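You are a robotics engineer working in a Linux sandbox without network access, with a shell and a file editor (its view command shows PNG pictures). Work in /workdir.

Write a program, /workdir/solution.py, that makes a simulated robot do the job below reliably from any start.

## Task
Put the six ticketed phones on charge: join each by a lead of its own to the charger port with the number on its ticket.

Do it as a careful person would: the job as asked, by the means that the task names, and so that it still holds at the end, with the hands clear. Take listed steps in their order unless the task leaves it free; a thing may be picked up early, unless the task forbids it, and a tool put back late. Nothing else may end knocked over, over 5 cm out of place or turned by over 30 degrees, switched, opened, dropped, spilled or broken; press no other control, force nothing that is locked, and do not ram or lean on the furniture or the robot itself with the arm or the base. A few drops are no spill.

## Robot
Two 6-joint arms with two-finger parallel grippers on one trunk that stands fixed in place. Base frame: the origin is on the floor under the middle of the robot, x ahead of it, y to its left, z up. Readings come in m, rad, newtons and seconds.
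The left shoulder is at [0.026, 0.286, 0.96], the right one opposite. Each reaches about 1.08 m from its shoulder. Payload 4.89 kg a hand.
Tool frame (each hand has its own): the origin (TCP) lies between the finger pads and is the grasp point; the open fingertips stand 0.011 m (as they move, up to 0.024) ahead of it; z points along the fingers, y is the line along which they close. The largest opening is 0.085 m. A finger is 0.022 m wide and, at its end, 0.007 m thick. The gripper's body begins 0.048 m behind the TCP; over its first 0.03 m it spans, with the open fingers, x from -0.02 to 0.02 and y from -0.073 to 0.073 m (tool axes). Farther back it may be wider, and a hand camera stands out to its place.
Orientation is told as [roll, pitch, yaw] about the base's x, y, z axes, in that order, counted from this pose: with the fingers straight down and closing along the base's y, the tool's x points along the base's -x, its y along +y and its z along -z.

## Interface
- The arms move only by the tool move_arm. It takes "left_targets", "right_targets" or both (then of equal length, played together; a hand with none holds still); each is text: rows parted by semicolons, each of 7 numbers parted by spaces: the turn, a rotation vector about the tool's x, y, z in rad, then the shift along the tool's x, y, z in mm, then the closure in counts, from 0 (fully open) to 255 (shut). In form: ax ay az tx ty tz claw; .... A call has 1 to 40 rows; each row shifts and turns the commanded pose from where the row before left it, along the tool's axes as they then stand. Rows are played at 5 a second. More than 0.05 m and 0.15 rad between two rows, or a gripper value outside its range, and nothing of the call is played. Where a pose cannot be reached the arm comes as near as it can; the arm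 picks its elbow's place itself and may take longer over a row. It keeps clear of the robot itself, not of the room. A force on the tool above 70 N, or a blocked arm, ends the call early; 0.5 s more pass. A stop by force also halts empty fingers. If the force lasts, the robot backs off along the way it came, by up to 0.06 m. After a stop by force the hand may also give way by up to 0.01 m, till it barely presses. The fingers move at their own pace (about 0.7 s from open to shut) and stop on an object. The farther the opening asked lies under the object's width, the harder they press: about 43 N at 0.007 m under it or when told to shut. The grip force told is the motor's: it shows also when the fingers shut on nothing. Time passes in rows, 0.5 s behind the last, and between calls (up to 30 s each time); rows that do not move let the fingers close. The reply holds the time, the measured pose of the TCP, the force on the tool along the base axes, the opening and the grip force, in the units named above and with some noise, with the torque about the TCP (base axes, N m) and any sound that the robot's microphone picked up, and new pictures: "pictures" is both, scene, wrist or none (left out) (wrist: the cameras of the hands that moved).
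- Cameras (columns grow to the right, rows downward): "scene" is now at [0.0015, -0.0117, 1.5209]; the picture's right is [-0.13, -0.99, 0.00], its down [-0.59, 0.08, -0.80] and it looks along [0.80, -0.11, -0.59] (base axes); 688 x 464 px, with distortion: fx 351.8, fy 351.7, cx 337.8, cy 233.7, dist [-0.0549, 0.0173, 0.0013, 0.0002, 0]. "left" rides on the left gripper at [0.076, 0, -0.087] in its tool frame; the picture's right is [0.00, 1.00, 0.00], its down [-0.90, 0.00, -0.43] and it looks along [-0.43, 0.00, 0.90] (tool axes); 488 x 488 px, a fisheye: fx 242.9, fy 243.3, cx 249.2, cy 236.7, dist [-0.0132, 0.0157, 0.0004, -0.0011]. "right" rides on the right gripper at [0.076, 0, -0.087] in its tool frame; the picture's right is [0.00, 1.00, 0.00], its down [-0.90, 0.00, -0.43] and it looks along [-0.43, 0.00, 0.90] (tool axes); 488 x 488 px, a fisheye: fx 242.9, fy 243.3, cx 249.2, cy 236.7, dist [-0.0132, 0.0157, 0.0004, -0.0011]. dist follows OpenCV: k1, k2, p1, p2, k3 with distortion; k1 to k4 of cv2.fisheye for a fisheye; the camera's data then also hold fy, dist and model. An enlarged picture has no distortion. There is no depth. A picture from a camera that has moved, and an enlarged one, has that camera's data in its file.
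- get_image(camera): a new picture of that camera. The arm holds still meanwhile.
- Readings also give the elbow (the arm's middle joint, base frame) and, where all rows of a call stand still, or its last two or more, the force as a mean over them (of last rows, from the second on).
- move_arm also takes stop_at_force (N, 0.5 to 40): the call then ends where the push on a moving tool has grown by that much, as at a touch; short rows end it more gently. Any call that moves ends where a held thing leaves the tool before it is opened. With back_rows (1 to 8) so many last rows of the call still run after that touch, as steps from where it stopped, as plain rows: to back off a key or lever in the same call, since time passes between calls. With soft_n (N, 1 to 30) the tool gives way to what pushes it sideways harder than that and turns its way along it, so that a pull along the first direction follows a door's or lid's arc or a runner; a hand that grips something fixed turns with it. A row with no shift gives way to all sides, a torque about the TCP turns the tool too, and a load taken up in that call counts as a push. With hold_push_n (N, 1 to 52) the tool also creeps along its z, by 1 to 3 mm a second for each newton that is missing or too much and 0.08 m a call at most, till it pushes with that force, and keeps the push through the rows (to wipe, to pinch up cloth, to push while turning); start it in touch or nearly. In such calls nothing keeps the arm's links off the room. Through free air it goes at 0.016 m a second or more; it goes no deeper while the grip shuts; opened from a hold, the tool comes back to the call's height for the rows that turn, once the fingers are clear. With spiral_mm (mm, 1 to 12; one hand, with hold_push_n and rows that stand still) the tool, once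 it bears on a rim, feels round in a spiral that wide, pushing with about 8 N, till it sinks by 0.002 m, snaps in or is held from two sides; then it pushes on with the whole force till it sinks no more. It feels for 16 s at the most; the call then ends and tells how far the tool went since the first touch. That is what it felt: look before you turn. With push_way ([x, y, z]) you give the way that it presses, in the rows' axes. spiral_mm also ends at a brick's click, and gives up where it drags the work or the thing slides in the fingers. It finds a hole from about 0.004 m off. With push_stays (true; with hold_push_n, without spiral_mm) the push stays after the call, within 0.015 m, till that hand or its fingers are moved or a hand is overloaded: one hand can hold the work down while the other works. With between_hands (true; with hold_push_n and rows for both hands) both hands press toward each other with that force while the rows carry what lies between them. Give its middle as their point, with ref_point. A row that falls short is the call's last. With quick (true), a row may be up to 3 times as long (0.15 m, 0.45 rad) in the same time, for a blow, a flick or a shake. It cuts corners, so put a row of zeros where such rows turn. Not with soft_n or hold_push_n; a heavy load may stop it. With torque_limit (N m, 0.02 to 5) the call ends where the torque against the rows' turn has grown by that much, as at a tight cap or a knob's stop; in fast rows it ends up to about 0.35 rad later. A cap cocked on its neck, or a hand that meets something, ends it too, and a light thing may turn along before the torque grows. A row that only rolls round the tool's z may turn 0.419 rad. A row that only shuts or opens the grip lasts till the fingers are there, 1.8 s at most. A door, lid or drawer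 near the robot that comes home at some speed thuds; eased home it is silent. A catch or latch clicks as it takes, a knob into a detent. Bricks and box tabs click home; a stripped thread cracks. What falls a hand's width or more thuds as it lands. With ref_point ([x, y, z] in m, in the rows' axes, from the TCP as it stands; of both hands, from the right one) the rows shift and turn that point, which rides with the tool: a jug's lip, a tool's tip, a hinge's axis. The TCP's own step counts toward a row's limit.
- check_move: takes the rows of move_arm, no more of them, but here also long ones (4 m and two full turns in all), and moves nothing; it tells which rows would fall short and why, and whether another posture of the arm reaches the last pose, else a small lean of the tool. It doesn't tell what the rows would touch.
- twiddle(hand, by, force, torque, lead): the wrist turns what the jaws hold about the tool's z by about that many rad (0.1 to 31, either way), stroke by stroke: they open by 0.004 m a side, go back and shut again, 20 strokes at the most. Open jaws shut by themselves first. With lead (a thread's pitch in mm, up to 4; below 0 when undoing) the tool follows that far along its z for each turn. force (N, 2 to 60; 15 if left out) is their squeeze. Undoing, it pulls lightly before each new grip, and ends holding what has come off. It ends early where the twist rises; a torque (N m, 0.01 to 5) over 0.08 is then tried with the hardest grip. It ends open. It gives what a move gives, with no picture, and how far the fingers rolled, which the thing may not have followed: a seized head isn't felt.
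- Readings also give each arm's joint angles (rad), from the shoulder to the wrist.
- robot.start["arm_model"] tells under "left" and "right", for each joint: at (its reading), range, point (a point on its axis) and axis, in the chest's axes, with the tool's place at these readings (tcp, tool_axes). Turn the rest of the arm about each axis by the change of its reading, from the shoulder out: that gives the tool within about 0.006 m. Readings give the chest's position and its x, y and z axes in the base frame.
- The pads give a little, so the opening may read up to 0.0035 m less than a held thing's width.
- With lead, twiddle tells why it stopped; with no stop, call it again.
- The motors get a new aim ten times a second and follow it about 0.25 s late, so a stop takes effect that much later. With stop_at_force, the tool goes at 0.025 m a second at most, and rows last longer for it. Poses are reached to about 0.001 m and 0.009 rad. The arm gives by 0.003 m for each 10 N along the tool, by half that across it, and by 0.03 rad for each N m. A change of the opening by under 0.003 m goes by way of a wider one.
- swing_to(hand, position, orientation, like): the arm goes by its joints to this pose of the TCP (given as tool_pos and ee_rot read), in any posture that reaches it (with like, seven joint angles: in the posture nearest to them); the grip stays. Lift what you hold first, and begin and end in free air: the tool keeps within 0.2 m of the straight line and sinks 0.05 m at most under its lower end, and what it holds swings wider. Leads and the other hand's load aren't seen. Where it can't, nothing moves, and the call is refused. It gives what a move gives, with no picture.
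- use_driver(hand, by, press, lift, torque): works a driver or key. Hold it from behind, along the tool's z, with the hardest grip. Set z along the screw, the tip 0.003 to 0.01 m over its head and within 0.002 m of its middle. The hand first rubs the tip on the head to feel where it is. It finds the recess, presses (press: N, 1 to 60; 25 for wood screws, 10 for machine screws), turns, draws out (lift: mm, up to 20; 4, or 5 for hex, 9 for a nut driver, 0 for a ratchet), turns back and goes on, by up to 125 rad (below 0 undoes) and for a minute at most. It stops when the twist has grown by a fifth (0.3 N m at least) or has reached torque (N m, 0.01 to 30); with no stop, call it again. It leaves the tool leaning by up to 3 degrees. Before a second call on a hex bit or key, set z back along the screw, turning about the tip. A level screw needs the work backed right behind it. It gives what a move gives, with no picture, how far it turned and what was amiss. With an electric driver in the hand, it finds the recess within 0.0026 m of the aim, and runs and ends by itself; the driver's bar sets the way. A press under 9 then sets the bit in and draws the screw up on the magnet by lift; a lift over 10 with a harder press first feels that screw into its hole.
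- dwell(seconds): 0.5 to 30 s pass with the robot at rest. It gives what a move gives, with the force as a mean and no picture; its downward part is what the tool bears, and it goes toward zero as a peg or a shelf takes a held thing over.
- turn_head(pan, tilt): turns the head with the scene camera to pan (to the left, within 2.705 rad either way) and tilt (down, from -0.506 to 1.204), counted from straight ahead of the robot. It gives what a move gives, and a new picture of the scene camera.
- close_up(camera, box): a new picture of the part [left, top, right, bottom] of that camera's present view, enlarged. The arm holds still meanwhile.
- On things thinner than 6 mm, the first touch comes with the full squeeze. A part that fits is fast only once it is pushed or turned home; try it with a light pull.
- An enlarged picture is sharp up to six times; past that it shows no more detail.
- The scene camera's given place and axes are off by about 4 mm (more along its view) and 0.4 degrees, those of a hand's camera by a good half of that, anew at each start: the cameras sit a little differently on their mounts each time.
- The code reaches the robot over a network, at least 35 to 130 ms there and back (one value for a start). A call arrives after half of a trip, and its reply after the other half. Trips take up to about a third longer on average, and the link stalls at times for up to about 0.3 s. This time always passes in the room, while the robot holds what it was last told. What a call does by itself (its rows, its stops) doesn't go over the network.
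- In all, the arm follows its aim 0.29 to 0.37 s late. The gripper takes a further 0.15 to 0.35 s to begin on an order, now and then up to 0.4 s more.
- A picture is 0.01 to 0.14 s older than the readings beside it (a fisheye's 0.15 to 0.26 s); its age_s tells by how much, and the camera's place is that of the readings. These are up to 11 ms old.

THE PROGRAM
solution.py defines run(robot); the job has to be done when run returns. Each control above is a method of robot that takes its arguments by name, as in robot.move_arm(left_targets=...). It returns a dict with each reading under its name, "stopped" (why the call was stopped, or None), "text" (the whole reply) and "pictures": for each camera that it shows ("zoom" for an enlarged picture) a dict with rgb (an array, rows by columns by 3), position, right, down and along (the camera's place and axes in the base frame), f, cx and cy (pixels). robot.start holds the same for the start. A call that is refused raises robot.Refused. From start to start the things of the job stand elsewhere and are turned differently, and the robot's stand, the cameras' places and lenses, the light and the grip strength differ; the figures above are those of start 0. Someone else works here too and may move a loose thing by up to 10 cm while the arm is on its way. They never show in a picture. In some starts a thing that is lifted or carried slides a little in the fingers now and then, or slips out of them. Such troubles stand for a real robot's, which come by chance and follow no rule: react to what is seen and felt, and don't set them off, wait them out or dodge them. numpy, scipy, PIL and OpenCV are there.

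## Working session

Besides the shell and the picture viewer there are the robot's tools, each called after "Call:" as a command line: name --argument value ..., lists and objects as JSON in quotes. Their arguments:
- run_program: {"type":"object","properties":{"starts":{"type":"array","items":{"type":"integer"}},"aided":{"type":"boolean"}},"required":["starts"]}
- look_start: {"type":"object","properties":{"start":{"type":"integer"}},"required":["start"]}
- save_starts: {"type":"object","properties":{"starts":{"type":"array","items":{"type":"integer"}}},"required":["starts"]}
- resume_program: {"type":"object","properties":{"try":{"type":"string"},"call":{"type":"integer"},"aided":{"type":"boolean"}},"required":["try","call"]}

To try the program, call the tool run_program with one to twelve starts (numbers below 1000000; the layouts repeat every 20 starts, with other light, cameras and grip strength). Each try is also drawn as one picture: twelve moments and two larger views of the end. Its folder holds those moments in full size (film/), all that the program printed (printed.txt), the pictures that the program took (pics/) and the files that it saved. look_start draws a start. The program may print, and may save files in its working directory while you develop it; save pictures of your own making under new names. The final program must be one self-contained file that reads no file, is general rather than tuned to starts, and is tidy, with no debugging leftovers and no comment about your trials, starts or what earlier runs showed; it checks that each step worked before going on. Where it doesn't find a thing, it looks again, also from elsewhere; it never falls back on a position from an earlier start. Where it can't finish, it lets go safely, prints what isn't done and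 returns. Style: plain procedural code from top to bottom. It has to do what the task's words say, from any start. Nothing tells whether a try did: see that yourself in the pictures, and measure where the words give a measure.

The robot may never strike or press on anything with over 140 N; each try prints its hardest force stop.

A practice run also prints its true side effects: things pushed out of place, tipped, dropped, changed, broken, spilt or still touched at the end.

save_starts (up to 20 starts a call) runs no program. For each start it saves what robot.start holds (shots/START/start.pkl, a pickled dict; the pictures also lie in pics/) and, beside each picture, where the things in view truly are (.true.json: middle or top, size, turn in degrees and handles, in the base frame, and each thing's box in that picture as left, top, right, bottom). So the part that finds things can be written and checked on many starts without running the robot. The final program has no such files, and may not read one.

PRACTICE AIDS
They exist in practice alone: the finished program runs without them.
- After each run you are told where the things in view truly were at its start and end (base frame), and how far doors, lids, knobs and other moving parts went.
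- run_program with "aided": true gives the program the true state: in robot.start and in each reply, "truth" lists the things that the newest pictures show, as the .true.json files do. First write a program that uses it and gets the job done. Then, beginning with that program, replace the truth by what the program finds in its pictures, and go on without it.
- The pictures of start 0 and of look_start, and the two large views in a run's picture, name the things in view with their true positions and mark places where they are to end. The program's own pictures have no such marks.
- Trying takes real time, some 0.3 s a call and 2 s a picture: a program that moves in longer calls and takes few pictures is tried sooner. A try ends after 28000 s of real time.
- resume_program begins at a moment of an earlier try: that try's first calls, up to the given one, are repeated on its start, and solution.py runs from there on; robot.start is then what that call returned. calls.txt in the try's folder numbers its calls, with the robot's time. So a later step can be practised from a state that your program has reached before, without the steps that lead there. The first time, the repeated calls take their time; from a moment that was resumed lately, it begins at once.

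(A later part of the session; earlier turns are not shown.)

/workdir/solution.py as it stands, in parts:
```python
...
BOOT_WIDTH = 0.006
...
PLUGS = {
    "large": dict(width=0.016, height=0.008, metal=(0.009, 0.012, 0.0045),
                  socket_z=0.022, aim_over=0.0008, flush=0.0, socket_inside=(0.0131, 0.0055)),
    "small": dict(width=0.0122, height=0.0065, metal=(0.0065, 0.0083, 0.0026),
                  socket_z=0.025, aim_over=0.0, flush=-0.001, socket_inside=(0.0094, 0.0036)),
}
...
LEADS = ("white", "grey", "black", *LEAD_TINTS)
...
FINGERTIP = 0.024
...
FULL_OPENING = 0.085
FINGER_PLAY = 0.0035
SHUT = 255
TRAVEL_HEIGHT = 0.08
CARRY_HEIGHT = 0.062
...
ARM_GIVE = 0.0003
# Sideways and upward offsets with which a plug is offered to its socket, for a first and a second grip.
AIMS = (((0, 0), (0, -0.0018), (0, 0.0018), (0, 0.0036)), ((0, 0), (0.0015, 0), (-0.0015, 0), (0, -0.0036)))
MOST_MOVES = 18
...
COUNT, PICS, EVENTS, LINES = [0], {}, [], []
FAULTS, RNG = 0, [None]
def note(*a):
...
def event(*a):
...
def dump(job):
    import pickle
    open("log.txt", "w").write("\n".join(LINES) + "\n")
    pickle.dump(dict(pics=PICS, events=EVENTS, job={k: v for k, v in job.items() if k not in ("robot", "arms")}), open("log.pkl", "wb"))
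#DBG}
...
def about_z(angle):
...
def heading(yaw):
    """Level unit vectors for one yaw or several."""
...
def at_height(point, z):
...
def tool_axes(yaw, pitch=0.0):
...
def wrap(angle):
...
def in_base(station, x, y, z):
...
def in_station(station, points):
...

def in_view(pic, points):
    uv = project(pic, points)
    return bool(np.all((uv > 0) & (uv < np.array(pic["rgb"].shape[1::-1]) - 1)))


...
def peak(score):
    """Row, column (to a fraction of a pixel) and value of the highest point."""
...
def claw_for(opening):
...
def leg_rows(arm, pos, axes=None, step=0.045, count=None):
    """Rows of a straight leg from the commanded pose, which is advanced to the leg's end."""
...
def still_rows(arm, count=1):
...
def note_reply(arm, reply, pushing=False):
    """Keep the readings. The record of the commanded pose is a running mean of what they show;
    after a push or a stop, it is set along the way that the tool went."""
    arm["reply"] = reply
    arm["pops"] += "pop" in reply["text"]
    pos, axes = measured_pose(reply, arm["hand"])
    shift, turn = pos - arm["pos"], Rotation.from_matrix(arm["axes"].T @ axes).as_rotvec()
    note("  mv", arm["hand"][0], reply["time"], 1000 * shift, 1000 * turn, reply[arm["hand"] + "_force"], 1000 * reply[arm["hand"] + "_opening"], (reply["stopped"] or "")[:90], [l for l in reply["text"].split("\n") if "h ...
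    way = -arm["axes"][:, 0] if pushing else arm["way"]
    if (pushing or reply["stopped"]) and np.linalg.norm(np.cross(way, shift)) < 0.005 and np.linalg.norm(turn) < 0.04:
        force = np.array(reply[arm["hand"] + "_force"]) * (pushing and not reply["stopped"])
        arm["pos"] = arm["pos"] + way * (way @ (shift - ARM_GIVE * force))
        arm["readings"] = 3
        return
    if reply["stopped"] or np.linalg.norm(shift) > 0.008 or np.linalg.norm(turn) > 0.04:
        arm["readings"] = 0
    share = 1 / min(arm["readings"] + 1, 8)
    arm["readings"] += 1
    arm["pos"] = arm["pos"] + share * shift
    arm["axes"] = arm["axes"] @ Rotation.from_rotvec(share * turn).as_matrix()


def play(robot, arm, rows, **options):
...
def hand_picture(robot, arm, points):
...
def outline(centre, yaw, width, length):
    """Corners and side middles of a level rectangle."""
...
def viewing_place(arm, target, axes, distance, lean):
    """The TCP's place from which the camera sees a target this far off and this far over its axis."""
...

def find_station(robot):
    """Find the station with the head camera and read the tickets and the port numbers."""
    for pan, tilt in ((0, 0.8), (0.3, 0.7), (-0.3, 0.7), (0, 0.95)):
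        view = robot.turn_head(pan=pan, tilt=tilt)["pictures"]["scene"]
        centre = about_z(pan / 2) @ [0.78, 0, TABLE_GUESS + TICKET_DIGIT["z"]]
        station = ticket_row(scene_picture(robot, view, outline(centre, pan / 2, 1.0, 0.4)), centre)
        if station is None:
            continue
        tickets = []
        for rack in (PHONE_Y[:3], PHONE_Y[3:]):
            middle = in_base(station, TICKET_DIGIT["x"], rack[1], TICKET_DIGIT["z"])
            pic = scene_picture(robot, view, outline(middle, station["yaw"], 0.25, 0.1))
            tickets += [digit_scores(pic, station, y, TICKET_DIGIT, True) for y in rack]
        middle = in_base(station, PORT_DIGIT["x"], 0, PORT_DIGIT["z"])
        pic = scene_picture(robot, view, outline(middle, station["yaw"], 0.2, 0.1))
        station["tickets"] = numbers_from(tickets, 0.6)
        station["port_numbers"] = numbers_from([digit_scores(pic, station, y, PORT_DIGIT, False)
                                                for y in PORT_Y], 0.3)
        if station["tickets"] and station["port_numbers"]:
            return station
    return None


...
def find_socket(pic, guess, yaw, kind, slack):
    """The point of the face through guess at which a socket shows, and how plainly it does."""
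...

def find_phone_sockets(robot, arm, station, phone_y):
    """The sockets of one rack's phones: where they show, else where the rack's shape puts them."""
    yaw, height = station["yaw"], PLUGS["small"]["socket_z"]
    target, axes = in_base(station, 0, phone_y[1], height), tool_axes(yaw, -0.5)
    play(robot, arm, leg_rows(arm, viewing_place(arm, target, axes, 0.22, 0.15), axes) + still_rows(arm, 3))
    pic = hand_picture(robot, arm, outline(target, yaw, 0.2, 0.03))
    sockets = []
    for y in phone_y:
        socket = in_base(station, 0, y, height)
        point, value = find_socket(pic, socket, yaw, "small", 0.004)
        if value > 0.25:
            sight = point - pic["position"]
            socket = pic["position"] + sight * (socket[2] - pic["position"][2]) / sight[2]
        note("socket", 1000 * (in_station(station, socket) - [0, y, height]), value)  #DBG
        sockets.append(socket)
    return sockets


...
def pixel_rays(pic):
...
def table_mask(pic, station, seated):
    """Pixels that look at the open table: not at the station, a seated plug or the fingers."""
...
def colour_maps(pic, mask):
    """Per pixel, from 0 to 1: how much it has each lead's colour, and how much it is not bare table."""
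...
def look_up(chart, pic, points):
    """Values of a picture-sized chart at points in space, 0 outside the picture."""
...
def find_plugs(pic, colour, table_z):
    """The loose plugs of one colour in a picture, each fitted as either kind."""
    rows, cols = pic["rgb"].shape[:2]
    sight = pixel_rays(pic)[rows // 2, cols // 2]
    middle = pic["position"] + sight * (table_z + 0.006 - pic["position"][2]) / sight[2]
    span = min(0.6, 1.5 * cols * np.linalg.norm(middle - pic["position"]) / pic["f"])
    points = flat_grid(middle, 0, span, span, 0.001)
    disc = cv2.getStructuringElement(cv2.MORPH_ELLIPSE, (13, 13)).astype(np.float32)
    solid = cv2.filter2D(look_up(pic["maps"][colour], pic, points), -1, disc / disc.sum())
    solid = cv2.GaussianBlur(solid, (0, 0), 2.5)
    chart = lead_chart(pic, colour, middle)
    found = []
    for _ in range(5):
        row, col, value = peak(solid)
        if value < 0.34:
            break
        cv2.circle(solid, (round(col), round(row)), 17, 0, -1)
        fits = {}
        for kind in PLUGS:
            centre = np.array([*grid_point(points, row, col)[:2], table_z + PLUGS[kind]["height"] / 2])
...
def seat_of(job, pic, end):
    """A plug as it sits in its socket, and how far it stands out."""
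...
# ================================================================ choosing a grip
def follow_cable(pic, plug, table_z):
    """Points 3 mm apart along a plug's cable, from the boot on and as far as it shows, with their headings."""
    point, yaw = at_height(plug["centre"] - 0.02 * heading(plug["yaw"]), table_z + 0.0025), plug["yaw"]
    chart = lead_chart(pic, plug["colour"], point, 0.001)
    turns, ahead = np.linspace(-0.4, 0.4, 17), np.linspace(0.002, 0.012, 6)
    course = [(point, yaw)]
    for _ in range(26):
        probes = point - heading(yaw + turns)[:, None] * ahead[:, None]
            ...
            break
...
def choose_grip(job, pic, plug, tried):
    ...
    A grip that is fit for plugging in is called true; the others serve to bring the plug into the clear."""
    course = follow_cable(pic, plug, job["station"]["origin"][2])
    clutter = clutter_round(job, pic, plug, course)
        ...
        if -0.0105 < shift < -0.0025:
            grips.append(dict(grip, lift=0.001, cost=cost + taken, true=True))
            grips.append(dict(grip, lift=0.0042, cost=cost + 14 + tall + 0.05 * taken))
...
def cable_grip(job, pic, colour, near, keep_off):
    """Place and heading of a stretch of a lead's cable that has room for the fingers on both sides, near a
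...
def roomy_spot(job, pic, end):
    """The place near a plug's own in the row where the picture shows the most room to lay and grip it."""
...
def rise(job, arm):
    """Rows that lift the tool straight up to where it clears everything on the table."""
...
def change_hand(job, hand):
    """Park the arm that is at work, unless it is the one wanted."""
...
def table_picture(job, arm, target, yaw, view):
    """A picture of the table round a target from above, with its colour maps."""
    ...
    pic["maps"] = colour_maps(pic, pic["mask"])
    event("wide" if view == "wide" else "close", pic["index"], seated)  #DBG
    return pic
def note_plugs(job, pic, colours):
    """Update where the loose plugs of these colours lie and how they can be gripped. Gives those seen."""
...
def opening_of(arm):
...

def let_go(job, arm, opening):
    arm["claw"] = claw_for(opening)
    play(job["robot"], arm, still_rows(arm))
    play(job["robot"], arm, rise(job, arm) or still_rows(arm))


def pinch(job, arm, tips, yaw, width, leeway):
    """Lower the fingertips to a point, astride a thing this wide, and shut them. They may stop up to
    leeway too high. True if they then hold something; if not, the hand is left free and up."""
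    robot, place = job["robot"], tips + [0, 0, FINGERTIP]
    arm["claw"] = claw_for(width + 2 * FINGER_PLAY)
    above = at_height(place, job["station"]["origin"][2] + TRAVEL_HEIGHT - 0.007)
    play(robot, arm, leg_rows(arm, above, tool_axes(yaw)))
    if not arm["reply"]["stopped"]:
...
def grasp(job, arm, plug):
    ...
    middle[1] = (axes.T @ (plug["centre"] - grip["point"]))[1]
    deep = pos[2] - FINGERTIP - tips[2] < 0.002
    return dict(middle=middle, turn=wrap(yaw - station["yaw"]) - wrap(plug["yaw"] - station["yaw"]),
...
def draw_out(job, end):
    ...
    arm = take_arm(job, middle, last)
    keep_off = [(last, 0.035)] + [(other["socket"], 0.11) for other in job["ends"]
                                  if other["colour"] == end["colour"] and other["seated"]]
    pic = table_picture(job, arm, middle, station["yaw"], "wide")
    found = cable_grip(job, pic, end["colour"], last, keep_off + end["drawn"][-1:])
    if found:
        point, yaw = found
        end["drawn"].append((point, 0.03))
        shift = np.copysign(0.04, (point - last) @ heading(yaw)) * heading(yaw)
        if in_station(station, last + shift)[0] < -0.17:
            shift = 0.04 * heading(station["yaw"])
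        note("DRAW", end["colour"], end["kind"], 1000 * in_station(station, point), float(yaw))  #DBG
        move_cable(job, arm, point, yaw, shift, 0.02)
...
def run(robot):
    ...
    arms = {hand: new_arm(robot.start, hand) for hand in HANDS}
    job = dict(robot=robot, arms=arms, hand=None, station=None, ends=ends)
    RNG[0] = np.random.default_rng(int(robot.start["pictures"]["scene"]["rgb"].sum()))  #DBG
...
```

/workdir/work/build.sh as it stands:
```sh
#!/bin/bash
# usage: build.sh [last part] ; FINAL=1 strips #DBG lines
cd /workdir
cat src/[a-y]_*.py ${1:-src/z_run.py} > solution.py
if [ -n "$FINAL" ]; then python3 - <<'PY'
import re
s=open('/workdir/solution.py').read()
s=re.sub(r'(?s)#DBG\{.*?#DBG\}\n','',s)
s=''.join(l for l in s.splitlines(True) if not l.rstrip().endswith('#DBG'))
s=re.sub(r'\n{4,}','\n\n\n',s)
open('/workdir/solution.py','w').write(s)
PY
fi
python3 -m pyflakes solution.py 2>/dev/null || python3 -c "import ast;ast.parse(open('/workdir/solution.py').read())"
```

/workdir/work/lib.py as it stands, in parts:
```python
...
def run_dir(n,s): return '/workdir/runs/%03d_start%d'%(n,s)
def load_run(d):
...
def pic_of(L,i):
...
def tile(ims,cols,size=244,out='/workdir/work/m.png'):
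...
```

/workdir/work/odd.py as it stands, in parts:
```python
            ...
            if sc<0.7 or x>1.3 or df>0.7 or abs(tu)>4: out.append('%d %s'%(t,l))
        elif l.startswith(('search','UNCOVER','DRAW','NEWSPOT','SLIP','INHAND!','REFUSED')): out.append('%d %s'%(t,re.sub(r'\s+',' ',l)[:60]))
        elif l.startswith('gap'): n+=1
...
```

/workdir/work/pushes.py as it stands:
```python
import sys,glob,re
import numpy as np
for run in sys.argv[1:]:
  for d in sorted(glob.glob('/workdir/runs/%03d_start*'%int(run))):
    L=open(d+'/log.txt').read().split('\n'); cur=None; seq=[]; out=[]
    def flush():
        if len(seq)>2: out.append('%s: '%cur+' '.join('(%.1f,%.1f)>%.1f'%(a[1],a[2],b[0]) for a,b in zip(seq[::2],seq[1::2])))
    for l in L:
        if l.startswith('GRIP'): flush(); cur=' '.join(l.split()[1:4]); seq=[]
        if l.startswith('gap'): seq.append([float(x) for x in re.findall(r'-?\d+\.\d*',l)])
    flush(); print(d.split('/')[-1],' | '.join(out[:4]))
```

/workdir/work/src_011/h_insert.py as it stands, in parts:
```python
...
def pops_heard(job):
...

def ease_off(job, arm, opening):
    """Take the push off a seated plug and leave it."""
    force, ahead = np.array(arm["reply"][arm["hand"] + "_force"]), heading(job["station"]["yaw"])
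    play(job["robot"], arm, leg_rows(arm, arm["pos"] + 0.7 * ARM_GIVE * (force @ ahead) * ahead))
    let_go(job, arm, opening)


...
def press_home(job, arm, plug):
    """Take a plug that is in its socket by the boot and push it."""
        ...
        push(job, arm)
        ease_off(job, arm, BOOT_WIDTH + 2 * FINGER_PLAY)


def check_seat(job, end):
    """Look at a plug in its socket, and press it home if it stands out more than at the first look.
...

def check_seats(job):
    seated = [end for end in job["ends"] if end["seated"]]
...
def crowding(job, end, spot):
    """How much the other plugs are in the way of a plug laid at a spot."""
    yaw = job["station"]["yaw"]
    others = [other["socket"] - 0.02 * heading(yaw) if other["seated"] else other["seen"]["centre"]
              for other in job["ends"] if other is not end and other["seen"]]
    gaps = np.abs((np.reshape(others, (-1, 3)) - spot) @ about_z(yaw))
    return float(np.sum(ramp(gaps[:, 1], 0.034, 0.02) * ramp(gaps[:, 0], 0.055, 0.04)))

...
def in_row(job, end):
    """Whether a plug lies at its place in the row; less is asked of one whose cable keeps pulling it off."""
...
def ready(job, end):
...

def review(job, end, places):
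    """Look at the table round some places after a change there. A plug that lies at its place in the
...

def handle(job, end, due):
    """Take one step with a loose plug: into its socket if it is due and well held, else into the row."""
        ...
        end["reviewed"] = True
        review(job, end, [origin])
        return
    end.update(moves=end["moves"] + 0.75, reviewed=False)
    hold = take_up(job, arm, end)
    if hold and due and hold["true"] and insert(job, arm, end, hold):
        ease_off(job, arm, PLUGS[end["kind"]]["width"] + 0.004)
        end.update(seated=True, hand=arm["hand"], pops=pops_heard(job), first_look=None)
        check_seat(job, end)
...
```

View /workdir/work/m.png

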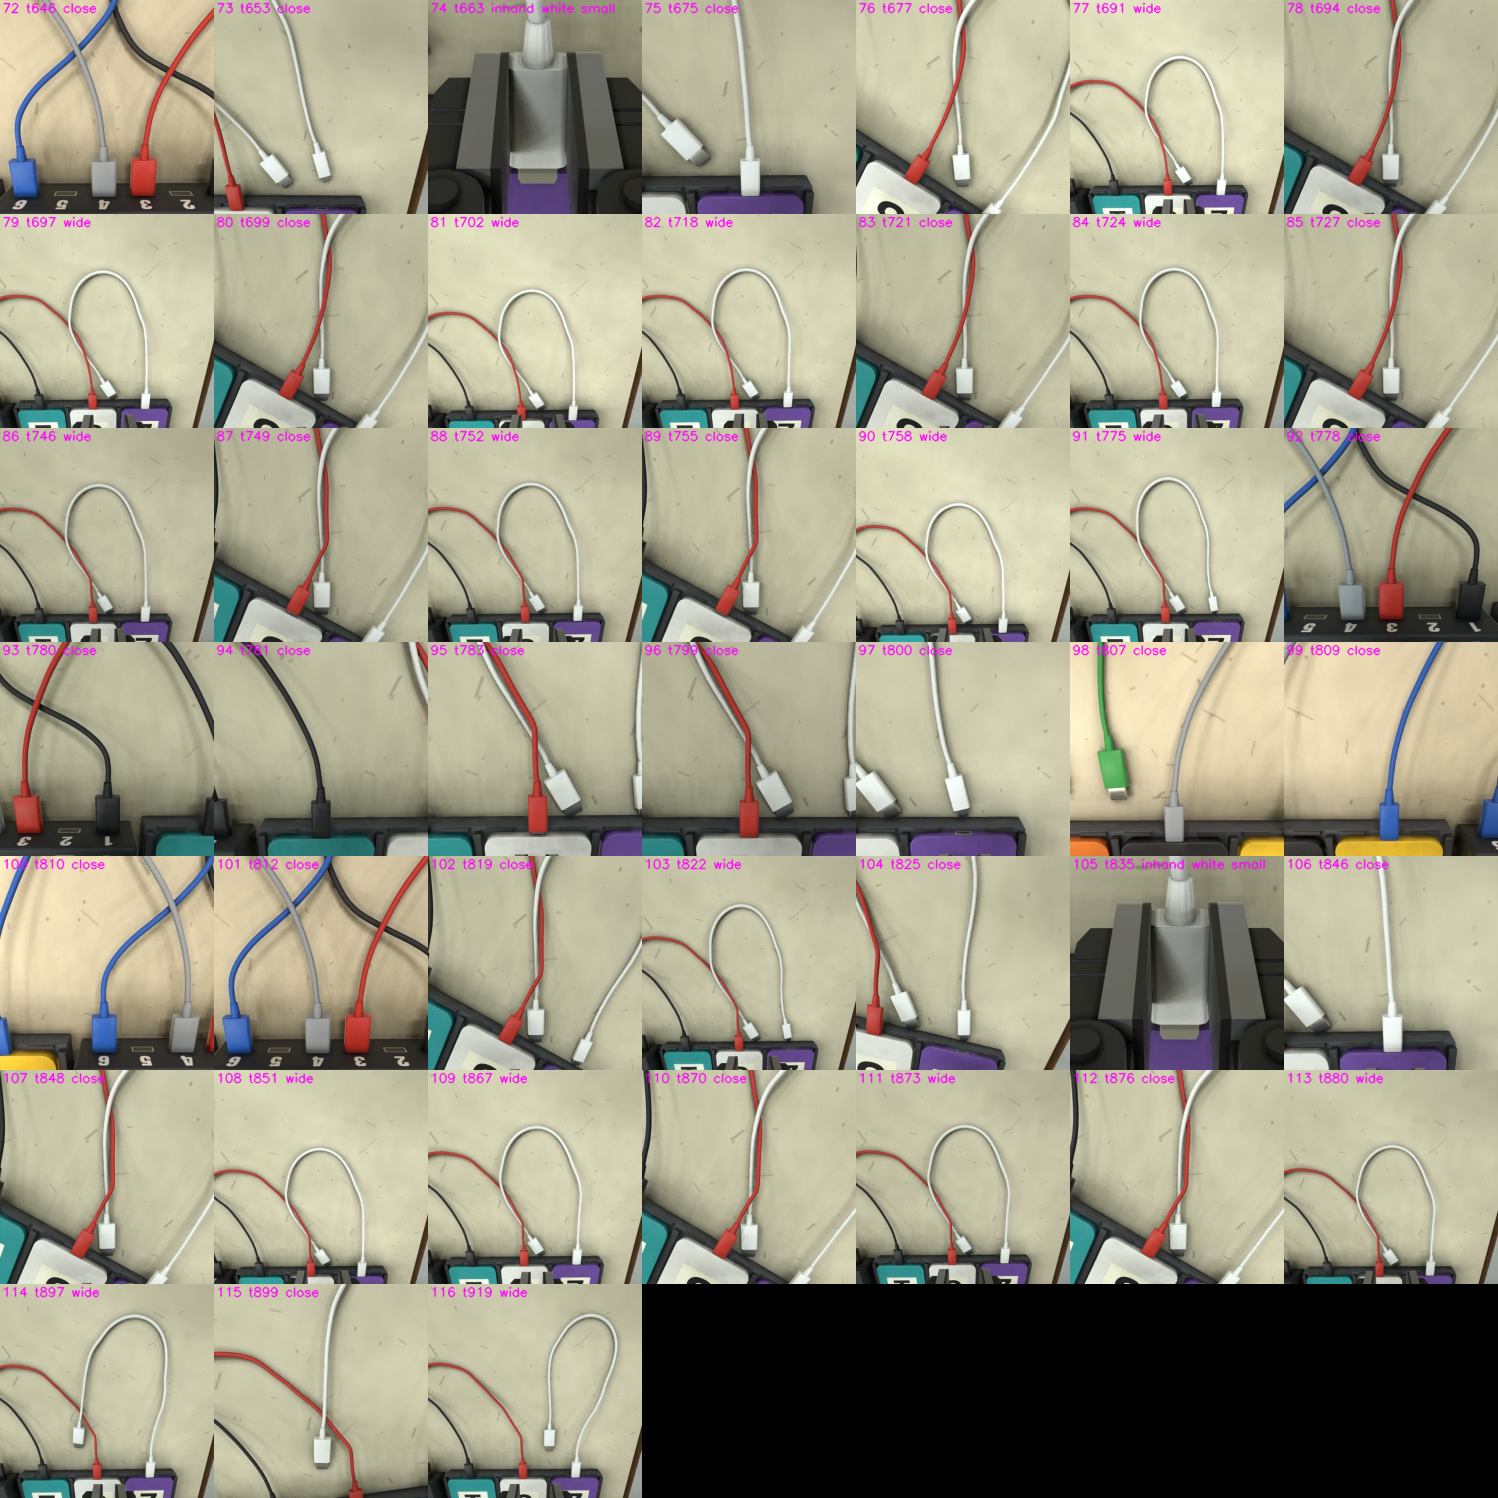

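```bash
cd /workdir/work && cat > pushstat.py <<'EOF'
import sys,glob,re
import numpy as np
from collections import defaultdict
R=defaultdict(list)
for run in sys.argv[1:]:
  for d in sorted(glob.glob('/workdir/runs/%03d_start*'%int(run))):
    L=open(d+'/log.txt').read().split('\n'); cur=None; seq=[]; snap=False; F=None
    for l in L:
        if l.startswith('GRIP'): cur=tuple(l.split()[1:3]); seq=[]
        if l.startswith('  mv'):
            snap|='snap' in l; F=[float(x) for x in re.findall(r'\[([^\]]*,[^\]]*)\]',l)[0].split(',')]
        if l.startswith('gap'):
            seq.append([float(x) for x in re.findall(r'-?\d+\.\d*',l)])
            if len(seq)%2: snap=False
            elif seq[-1][0]>-2.5 or snap: R[cur].append((-seq[-2][2],snap,F[2],seq[-2][1],F[1],len(seq)//2,-seq[-1][2]))
for k in sorted(R,key=lambda k:(k[1],k[0])):
    a=np.array(R[k]); ok=a[a[:,1]==1]; no=a[a[:,1]==0]
    print(k,'ok n%d up %.1f..%.1f  Fz %.1f+-%.1f  endup %.1f Fy %.1f+-%.1f'%(len(ok),ok[:,0].min(),ok[:,0].max(),ok[:,2].mean(),ok[:,2].std(),ok[:,6].mean(),ok[:,4].mean(),ok[:,4].std()),'| miss',np.sort(no[:,0]).round(1))
EOF
python3 pushstat.py 10; echo; python3 pushstat.py 11; python3 - <<'EOF'
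from lib import *
ims=[]
for s in (31,40):
    L=load_run(run_dir(11,s))
    for e in L['events']:
        if e[0]=='inhand' and e[3]=='large': ims.append((pic_of(L,e[1])['rgb'],'%d %s'%(s,e[2])))
tile(ims,6,250)
EOF
```

```text
('black', 'large') ok n12 up 0.3..1.2  Fz 3.5+-1.1  endup 0.1 Fy 1.3+-1.9 | miss [-1.6  0.3  2.4  4.1]
('blue', 'large') ok n12 up 0.2..1.5  Fz 3.2+-0.9  endup 0.3 Fy -1.2+-1.3 | miss []
('green', 'large') ok n12 up 0.4..1.4  Fz 4.3+-1.1  endup 0.5 Fy -1.3+-1.7 | miss []
('grey', 'large') ok n12 up 0.5..1.3  Fz 4.1+-1.1  endup 0.4 Fy -2.3+-1.5 | miss []
('red', 'large') ok n12 up 0.1..1.4  Fz 3.7+-1.0  endup 0.2 Fy 2.3+-2.1 | miss []
('white', 'large') ok n12 up -0.6..1.4  Fz 4.6+-1.1  endup 0.4 Fy 2.7+-1.2 | miss [0.9 2.2]
('black', 'small') ok n12 up -0.7..0.2  Fz 3.5+-1.2  endup -0.7 Fy 0.6+-1.2 | miss []
('blue', 'small') ok n12 up -0.6..0.3  Fz 3.8+-1.1  endup -0.6 Fy -0.4+-1.6 | miss []
('green', 'small') ok n12 up -0.5..0.7  Fz 3.5+-1.0  endup -0.6 Fy -1.5+-0.8 | miss []
('grey', 'small') ok n12 up -0.4..0.7  Fz 3.0+-1.0  endup -0.7 Fy -0.7+-1.1 | miss []
('red', 'small') ok n12 up -0.7..0.6  Fz 3.8+-1.3  endup -0.7 Fy 1.3+-1.0 | miss []
('white', 'small') ok n12 up -0.6..0.5  Fz 3.5+-1.0  endup -0.7 Fy 1.6+-0.8 | miss []

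('black', 'large') ok n12 up 0.3..1.2  Fz 3.5+-1.1  endup 0.4 Fy 0.8+-2.0 | miss []
('blue', 'large') ok n12 up 0.3..1.3  Fz 3.8+-1.0  endup 0.4 Fy -1.4+-1.4 | miss []
('green', 'large') ok n12 up 1.4..3.2  Fz 1.6+-1.3  endup 0.8 Fy -1.3+-1.7 | miss [-1.7 -1.6 -1.3 -1.2 -1.1 -1.1 -1.  -0.8 -0.6 -0.6 -0.5  0.1  0.2  0.3
  0.5  0.6  0.6  0.8  0.9  1.2  1.2  1.5]
('grey', 'large') ok n12 up 0.2..2.8  Fz 3.1+-1.3  endup 0.4 Fy -1.3+-1.1 | miss [-1.1 -0.7 -0.5  0.5  0.7  0.8  2.6  3.9]
('red', 'large') ok n12 up 0.3..1.2  Fz 3.3+-1.0  endup 0.2 Fy 1.8+-1.3 | miss []
('white', 'large') ok n12 up 0.7..3.1  Fz 2.0+-2.0  endup 0.8 Fy 2.4+-1.8 | miss [-1.3 -1.1 -1.1 -1.1 -0.9 -0.6 -0.5 -0.4  0.3  0.6  0.6  0.6  0.7  0.8
  1.3  1.4]
('black', 'small') ok n11 up -0.7..0.5  Fz 3.0+-1.1  endup -0.8 Fy 0.6+-1.6 | miss []
('blue', 'small') ok n12 up -0.6..0.7  Fz 3.0+-1.1  endup -0.7 Fy -0.4+-1.2 | miss []
('green', 'small') ok n12 up -0.3..0.7  Fz 3.7+-1.0  endup -0.5 Fy -1.2+-1.4 | miss []
('grey', 'small') ok n12 up -0.5..0.3  Fz 3.4+-1.2  endup -0.7 Fy -0.7+-1.3 | miss [-3.8 -3.4 -1.9 -0.4 -0.4 -0.2 -0.1 -0.1  0.1  0.2  0.2  0.4  1.5  2.
  3.3  3.6]
('red', 'small') ok n12 up -0.4..0.4  Fz 3.5+-1.4  endup -0.8 Fy 1.4+-1.2 | miss []
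('white', 'small') ok n13 up -0.4..0.7  Fz 2.7+-1.1  endup -0.7 Fy 1.4+-1.1 | miss []
```

View /workdir/work/m.png

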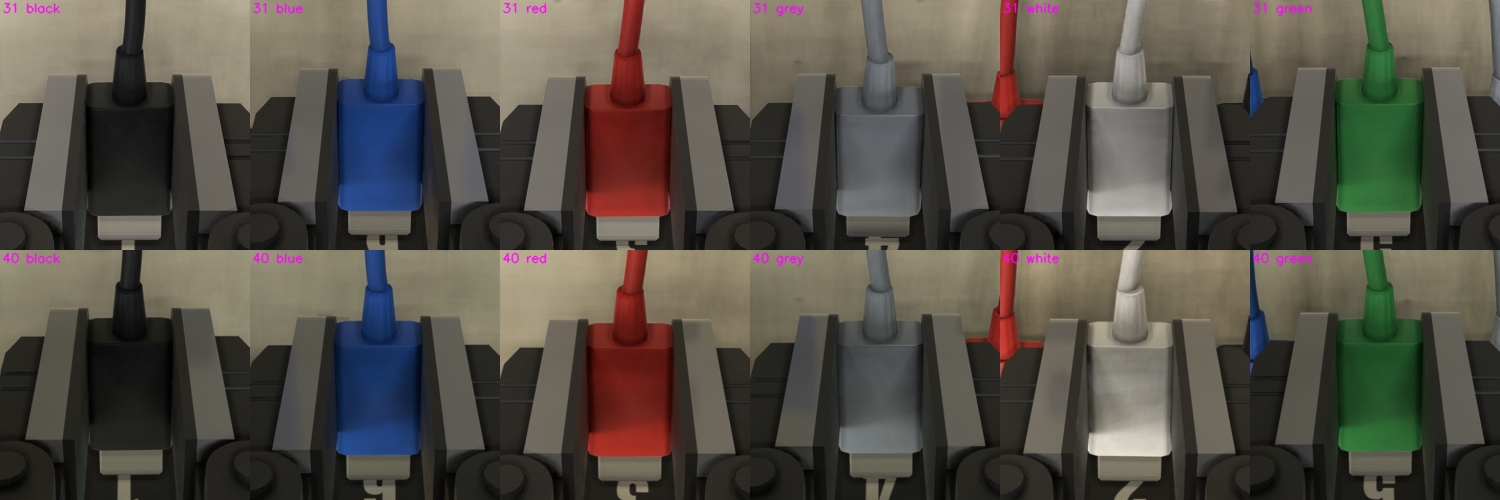

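```bash
cd /workdir
cat > work/ed.py <<'EOF'
def sub(f,a,b,n=1):
    f='/workdir/src/'+f+'.py'
    s=open(f).read(); assert s.count(a)>=1,(f,a); assert n==0 or s.count(a)==1,(f,a,s.count(a))
    open(f,'w').write(s.replace(a,b))
EOF
cd work && python3 - <<'EOF'
from ed import sub
sub('a_head','FINGER_PLAY = 0.0035\n','FINGER_PLAY = 0.0035\nGRIP_DEPTH = 0.0054  # any deeper, and the thick part of a finger meets the plug in the next port\n')
sub('a_head','AIMS = (((0, 0), (0, -0.0018), (0, 0.0018), (0, 0.0036)),','AIMS = (((0, 0), (0, 0.0018), (0, -0.0018), (0, 0.0036)),')
sub('c_move','1000 * reply[arm["hand"] + "_opening"], (reply','1000 * reply[arm["hand"] + "_opening"], "c%.1f g%.1f" % (85 - arm["claw"] / 3, reply[arm["hand"] + "_grip_force"]), (reply')
sub('e_plugs','''    solid = cv2.filter2D(look_up(pic["maps"][colour], pic, points), -1, disc / disc.sum())
    solid = cv2.GaussianBlur(solid, (0, 0), 2.5)
''','''    narrow = cv2.morphologyEx(look_up(pic["maps"][colour], pic, points), cv2.MORPH_TOPHAT, np.ones((31, 31)))
    solid = cv2.GaussianBlur(cv2.filter2D(narrow, -1, disc / disc.sum()), (0, 0), 2.5)
''')
sub('e_plugs','for _ in range(5):\n        row, col, value = peak(solid)','for _ in range(7):\n        row, col, value = peak(solid)')
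sub('e_plugs','''            grips.append(dict(grip, lift=0.001, cost=cost + taken, true=True))''','''            grips.append(dict(grip, lift=PLUGS[plug["kind"]]["height"] - GRIP_DEPTH, cost=cost + taken, true=True))''')
sub('e_plugs','''def follow_cable(pic, plug, table_z):
    """Points 3 mm apart along a plug's cable, from the boot on and as far as it shows, with their headings."""
    point, yaw = at_height(plug["centre"] - 0.02 * heading(plug["yaw"]), table_z + 0.0025), plug["yaw"]
''','''def follow_cable(pic, plug, table_z, length):
    """Points 3 mm apart along a plug's cable, from the boot on and as far as it shows, with their headings."""
    point, yaw = seen_at(pic, plug["centre"] - 0.02 * heading(plug["yaw"]), table_z + 0.0025), plug["yaw"]
''')
sub('e_plugs','for _ in range(26):','for _ in range(round(length / 0.003)):')
sub('e_plugs','follow_cable(pic, plug, job["station"]["origin"][2])','follow_cable(pic, plug, job["station"]["origin"][2], 0.078)')
sub('e_plugs','''    sight = pixel_rays(pic)[rows // 2, cols // 2]
    middle = pic["position"] + sight * (table_z + 0.006 - pic["position"][2]) / sight[2]
''','''    middle = seen_at(pic, pic["position"] + pixel_rays(pic)[rows // 2, cols // 2], table_z + 0.006)
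''')
sub('b_geom','''def in_view(pic, points):''','''def seen_at(pic, point, z):
    """Where the line of sight through a point has the height z."""
    sight = point - pic["position"]
    return pic["position"] + sight * (z - pic["position"][2]) / sight[2]


def in_view(pic, points):''')
sub('d_station','''def find_phone_sockets(robot, arm, station, phone_y):
    """The sockets of one rack's phones: where they show, else where the rack's shape puts them."""
    yaw, height = station["yaw"], PLUGS["small"]["socket_z"]
    target, axes = in_base(station, 0, phone_y[1], height), tool_axes(yaw, -0.5)
    play(robot, arm, leg_rows(arm, viewing_place(arm, target, axes, 0.22, 0.15), axes) + still_rows(arm, 3))
    pic = hand_picture(robot, arm, outline(target, yaw, 0.2, 0.03))
''','''def front_picture(robot, arm, target, yaw, width):
    """A slanting picture of the station's front round a point."""
    axes = tool_axes(yaw, -0.5)
    play(robot, arm, leg_rows(arm, viewing_place(arm, target, axes, 0.22, 0.15), axes) + still_rows(arm, 3))
    return hand_picture(robot, arm, outline(target, yaw, width, 0.03))


def find_phone_sockets(robot, arm, station, phone_y):
    """The sockets of one rack's phones: where they show, else where the rack's shape puts them."""
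    yaw, height = station["yaw"], PLUGS["small"]["socket_z"]
    pic = front_picture(robot, arm, in_base(station, 0, phone_y[1], height), yaw, 0.2)
''')
sub('d_station','''            sight = point - pic["position"]
            socket = pic["position"] + sight * (socket[2] - pic["position"][2]) / sight[2]
''','''            socket = seen_at(pic, point, socket[2])
''')
sub('g_grip','''def let_go(job, arm, opening):
    arm["claw"] = claw_for(opening)
    play(job["robot"], arm, still_rows(arm))
    play(job["robot"], arm, rise(job, arm) or still_rows(arm))
''','''def let_go(job, arm, opening):
    """Open the fingers and rise. They open wider, low down, if a plug has turned and jams between them."""
    low = arm["pos"]
    for wanted in opening + np.array([0, 0.01, 0.02]):
        arm["claw"] = claw_for(wanted)
        play(job["robot"], arm, still_rows(arm))
        if opening_of(arm) < wanted + 0.0011:
            play(job["robot"], arm, rise(job, arm) or still_rows(arm))
            if opening_of(arm) < wanted + 0.0011:
                return
            play(job["robot"], arm, leg_rows(arm, low, step=0.006), stop_at_force=3)
        note("JAM", 1000 * wanted, 1000 * opening_of(arm))  #DBG
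''')
sub('g_grip','''    keep_off = [(last, 0.035)] + [(other["socket"], 0.11) for other in job["ends"]
                                  if other["colour"] == end["colour"] and other["seated"]]
    pic = table_picture(job, arm, middle, station["yaw"], "wide")
    found = cable_grip(job, pic, end["colour"], last, keep_off + end["drawn"][-1:])
''','''    pic = table_picture(job, arm, middle, station["yaw"], "wide")
    keep_off = [(last, 0.035)] + end["drawn"][-1:]
    for other in job["ends"]:
        if other["colour"] == end["colour"] and other is not end and other["seen"]:
            course = follow_cable(pic, other["seen"], station["origin"][2], 0.15 if other["seated"] else 0.1)
            keep_off += [(point, 0.012) for point, _ in course[::4]]
            keep_off += [(other["socket"], 0.11)] * other["seated"]
    found = cable_grip(job, pic, end["colour"], last, keep_off)
''')
sub('g_grip','deep = pos[2] - FINGERTIP - tips[2] < 0.002','deep = pos[2] - FINGERTIP - tips[2] < 0.0018')
sub('h_insert','''def ease_off(job, arm, opening):
    """Take the push off a seated plug and leave it."""
    force, ahead = np.array(arm["reply"][arm["hand"] + "_force"]), heading(job["station"]["yaw"])
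    play(job["robot"], arm, leg_rows(arm, arm["pos"] + 0.7 * ARM_GIVE * (force @ ahead) * ahead))
    let_go(job, arm, opening)
''','''def ease_off(job, arm, kind, retreat=0.0):
    """Take the push off a seated plug and leave it, clear of its body, which would lift a phone with it."""
    force, ahead = np.array(arm["reply"][arm["hand"] + "_force"]), heading(job["station"]["yaw"])
    play(job["robot"], arm, leg_rows(arm, arm["pos"] + 0.7 * ARM_GIVE * (force @ ahead) * ahead))
    opening = PLUGS[kind]["width"] + 0.004
    if retreat:
        arm["claw"] = claw_for(opening)
        play(job["robot"], arm, still_rows(arm))
        play(job["robot"], arm, leg_rows(arm, arm["pos"] - retreat * ahead))
    let_go(job, arm, opening)
''')
sub('h_insert','ease_off(job, arm, BOOT_WIDTH + 2 * FINGER_PLAY)','ease_off(job, arm, plug["kind"], 0.005)')
sub('h_insert','ease_off(job, arm, PLUGS[end["kind"]]["width"] + 0.004)','ease_off(job, arm, end["kind"])')
s=open('/workdir/src/h_insert.py').read()
a,b=s.index('def check_seat(job, end):'),s.index('def check_seats(job):')
s=s[:a]+'''def socket_is_empty(job, arm, end):
    pic = front_picture(job["robot"], arm, end["socket"], job["station"]["yaw"], 0.1)
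    event("front", pic["index"], end["colour"], end["kind"])  #DBG
    note("EMPTY", pic["index"], end["colour"], end["kind"], find_socket(pic, end["socket"], job["station"]["yaw"], end["kind"], 0.002)[1])  #DBG
    return find_socket(pic, end["socket"], job["station"]["yaw"], end["kind"], 0.002)[1] > 0.3


def check_seat(job, end):
    """Look at a plug in its socket, and press it home if it stands out more than at the first look.
    It counts as loose again if nothing like it is there, or if the empty socket shows."""
    arm, yaw = change_hand(job, end["hand"]), job["station"]["yaw"]
    end["pops"] = pops_heard(job)
    for presses in range(3):
        plug, out = seat_of(job, table_picture(job, arm, end["socket"] - 0.024 * heading(yaw), yaw, "seat"), end)
        if end["first_look"] is None:
            end["first_look"] = np.clip(out, -0.002, 0.001)
        end["out"] = out - end["first_look"]
        note("SEAT", COUNT[0] - 1, end["colour"], end["kind"], plug["score"], 1000 * out, 1000 * end["out"], float(np.degrees(wrap(plug["yaw"] - yaw))))  #DBG
        end["seen"] = dict(end["seen"], centre=plug["centre"], yaw=plug["yaw"])
        if PROBE: socket_is_empty(job, arm, end)  #DBG
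        doubtful = plug["score"] < 0.6 or end["out"] > 0.004
        if plug["score"] < 0.3 or doubtful and socket_is_empty(job, arm, end):
            end["seated"] = False
            end["seen"]["centre"] = at_height(end["socket"] - 0.03 * heading(yaw), job["station"]["origin"][2])
            return
        if presses == 2 or end["out"] < 0.001 * (1 + presses):
            return
        press_home(job, arm, plug)


'''+s[b:]
open('/workdir/src/h_insert.py','w').write(s)
sub('a_head','FAULTS, RNG = 0, [None]','FAULTS, RNG, PROBE = 0, [None], False')
sub('h_insert','end.update(seated=True, hand=arm["hand"], pops=pops_heard(job), first_look=None)','end.update(seated=True, hand=arm["hand"], first_look=None)')
sub('h_insert','''    yaw = job["station"]["yaw"]
    others = [other["socket"] - 0.02 * heading(yaw) if other["seated"] else other["seen"]["centre"]
              for other in job["ends"] if other is not end and other["seen"]]
    gaps = np.abs((np.reshape(others, (-1, 3)) - spot) @ about_z(yaw))
''','''    others = [other["seen"]["centre"] for other in job["ends"] if other is not end and other["seen"]]
    gaps = np.abs((np.reshape(others, (-1, 3)) - spot) @ about_z(job["station"]["yaw"]))
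''')
s=open('/workdir/src/h_insert.py').read()
a,b=s.index('def review(job, end, places):'),s.index('def handle(job, end, due):')
s=s[:a]+'''def review(job, places):
    """Look at the table round some places after a change there."""
    station = job["station"]
    x, y, _ = in_station(station, np.mean(places, 0))
    place = in_base(station, min(x, -0.09), y, 0)
    note_plugs(job, table_picture(job, job["arms"][job["hand"]], place, station["yaw"], "wide"), LEADS)


'''+s[b:]
s=s.replace('review(job, end, [','review(job, [')
s=s.replace('''    end.update(moves=end["moves"] + 0.75, reviewed=False)
''','''    end.update(moves=end["moves"] + 0.75, reviewed=False)
    if in_row(job, end) and not ready(job, end):
        end["row"] = roomy_spot(job, job["picture"], end)
        note("NEWSPOT", end["colour"], end["kind"], 1000 * in_station(job["station"], end["row"]))  #DBG
''')
open('/workdir/src/h_insert.py','w').write(s)
sub('f_search','''    event("wide" if view''','''    job["picture"] = pic
    event("wide" if view''')
sub('a_head','if k not in ("robot", "arms")','if k not in ("robot", "arms", "picture")')
sub('z_run','hand=None, station=None, ends=ends','hand=None, station=None, picture=None, ends=ends')
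EOF
sed -i "s/'search','UNCOVER'/'search','JAM','EMPTY','UNCOVER'/" odd.py; ./build.sh; python3 - <<'EOF'
from lib import *
import solution as S
L=load_run(run_dir(11,59)); st=L['job']['station']
for i in (114,116,172,174):
    pic=pic_of(L,i); pic['mask']=S.table_mask(pic,st,[]); pic['maps']=S.colour_maps(pic,pic['mask'])
    print(i,[(round(f['small']['score'],2),round(f['large']['score'],2),1000*S.in_station(st,f['small']['centre'])) for f in S.find_plugs(pic,'black',st['origin'][2])])
import shutil; shutil.copy(L['files'][114],'m.png')
pic=pic_of(L,114); pic['mask']=S.table_mask(pic,st,[]); pic['maps']=S.colour_maps(pic,pic['mask'])
tile([(pic['rgb'],''),(np.dstack([pic['maps']['black']*255]*3),''),(np.dstack([pic['maps']['any']*255]*3),'')],3,400)
EOF
```

```text
114 [(0.83, 0.5, array([-246.5 , -172.54,    3.25]))]
116 [(0.76, 0.53, array([-247.15, -172.17,    3.25])), (0.51, 0.38, array([-272.64, -374.02,    3.25]))]
172 [(0.79, 0.5, array([-250.14, -169.38,    3.25]))]
174 [(0.72, 0.53, array([-251.46, -169.19,    3.25])), (0.5, 0.43, array([-273.08, -374.41,    3.25]))]
```

View /workdir/work/m.png

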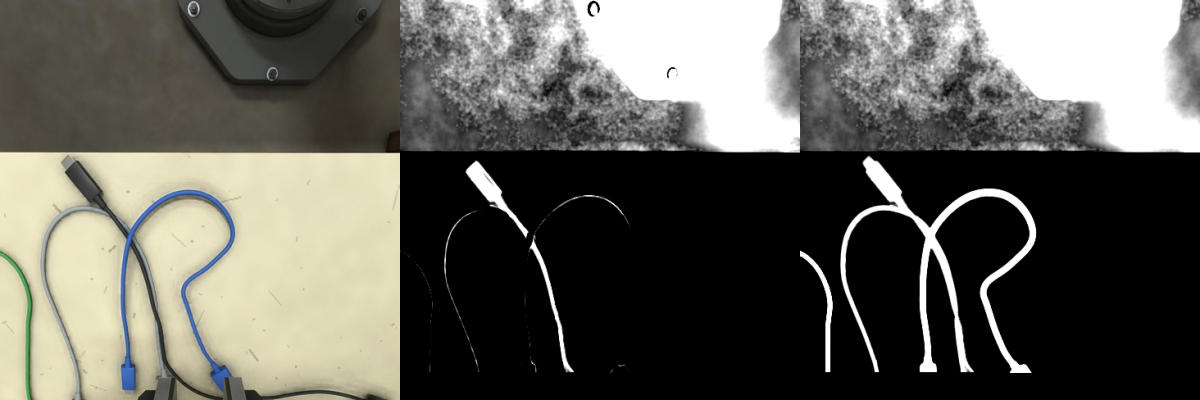

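```bash
cd /workdir && sed -i 's/^FAULTS, RNG, PROBE = 0, \[None\], False/FAULTS, RNG, PROBE = 0.06, [None], True/' src/a_head.py && work/build.sh && grep -n "^FAULTS" solution.py && cp -r src work/src_012; grep -h "^socket" runs/011*/log.txt | awk '{print $NF}' | sort -n | sed -n '1p;5p;36p;72p'
```

```text
74:FAULTS, RNG, PROBE = 0.06, [None], True
0.21
0.27
0.47
0.69
```

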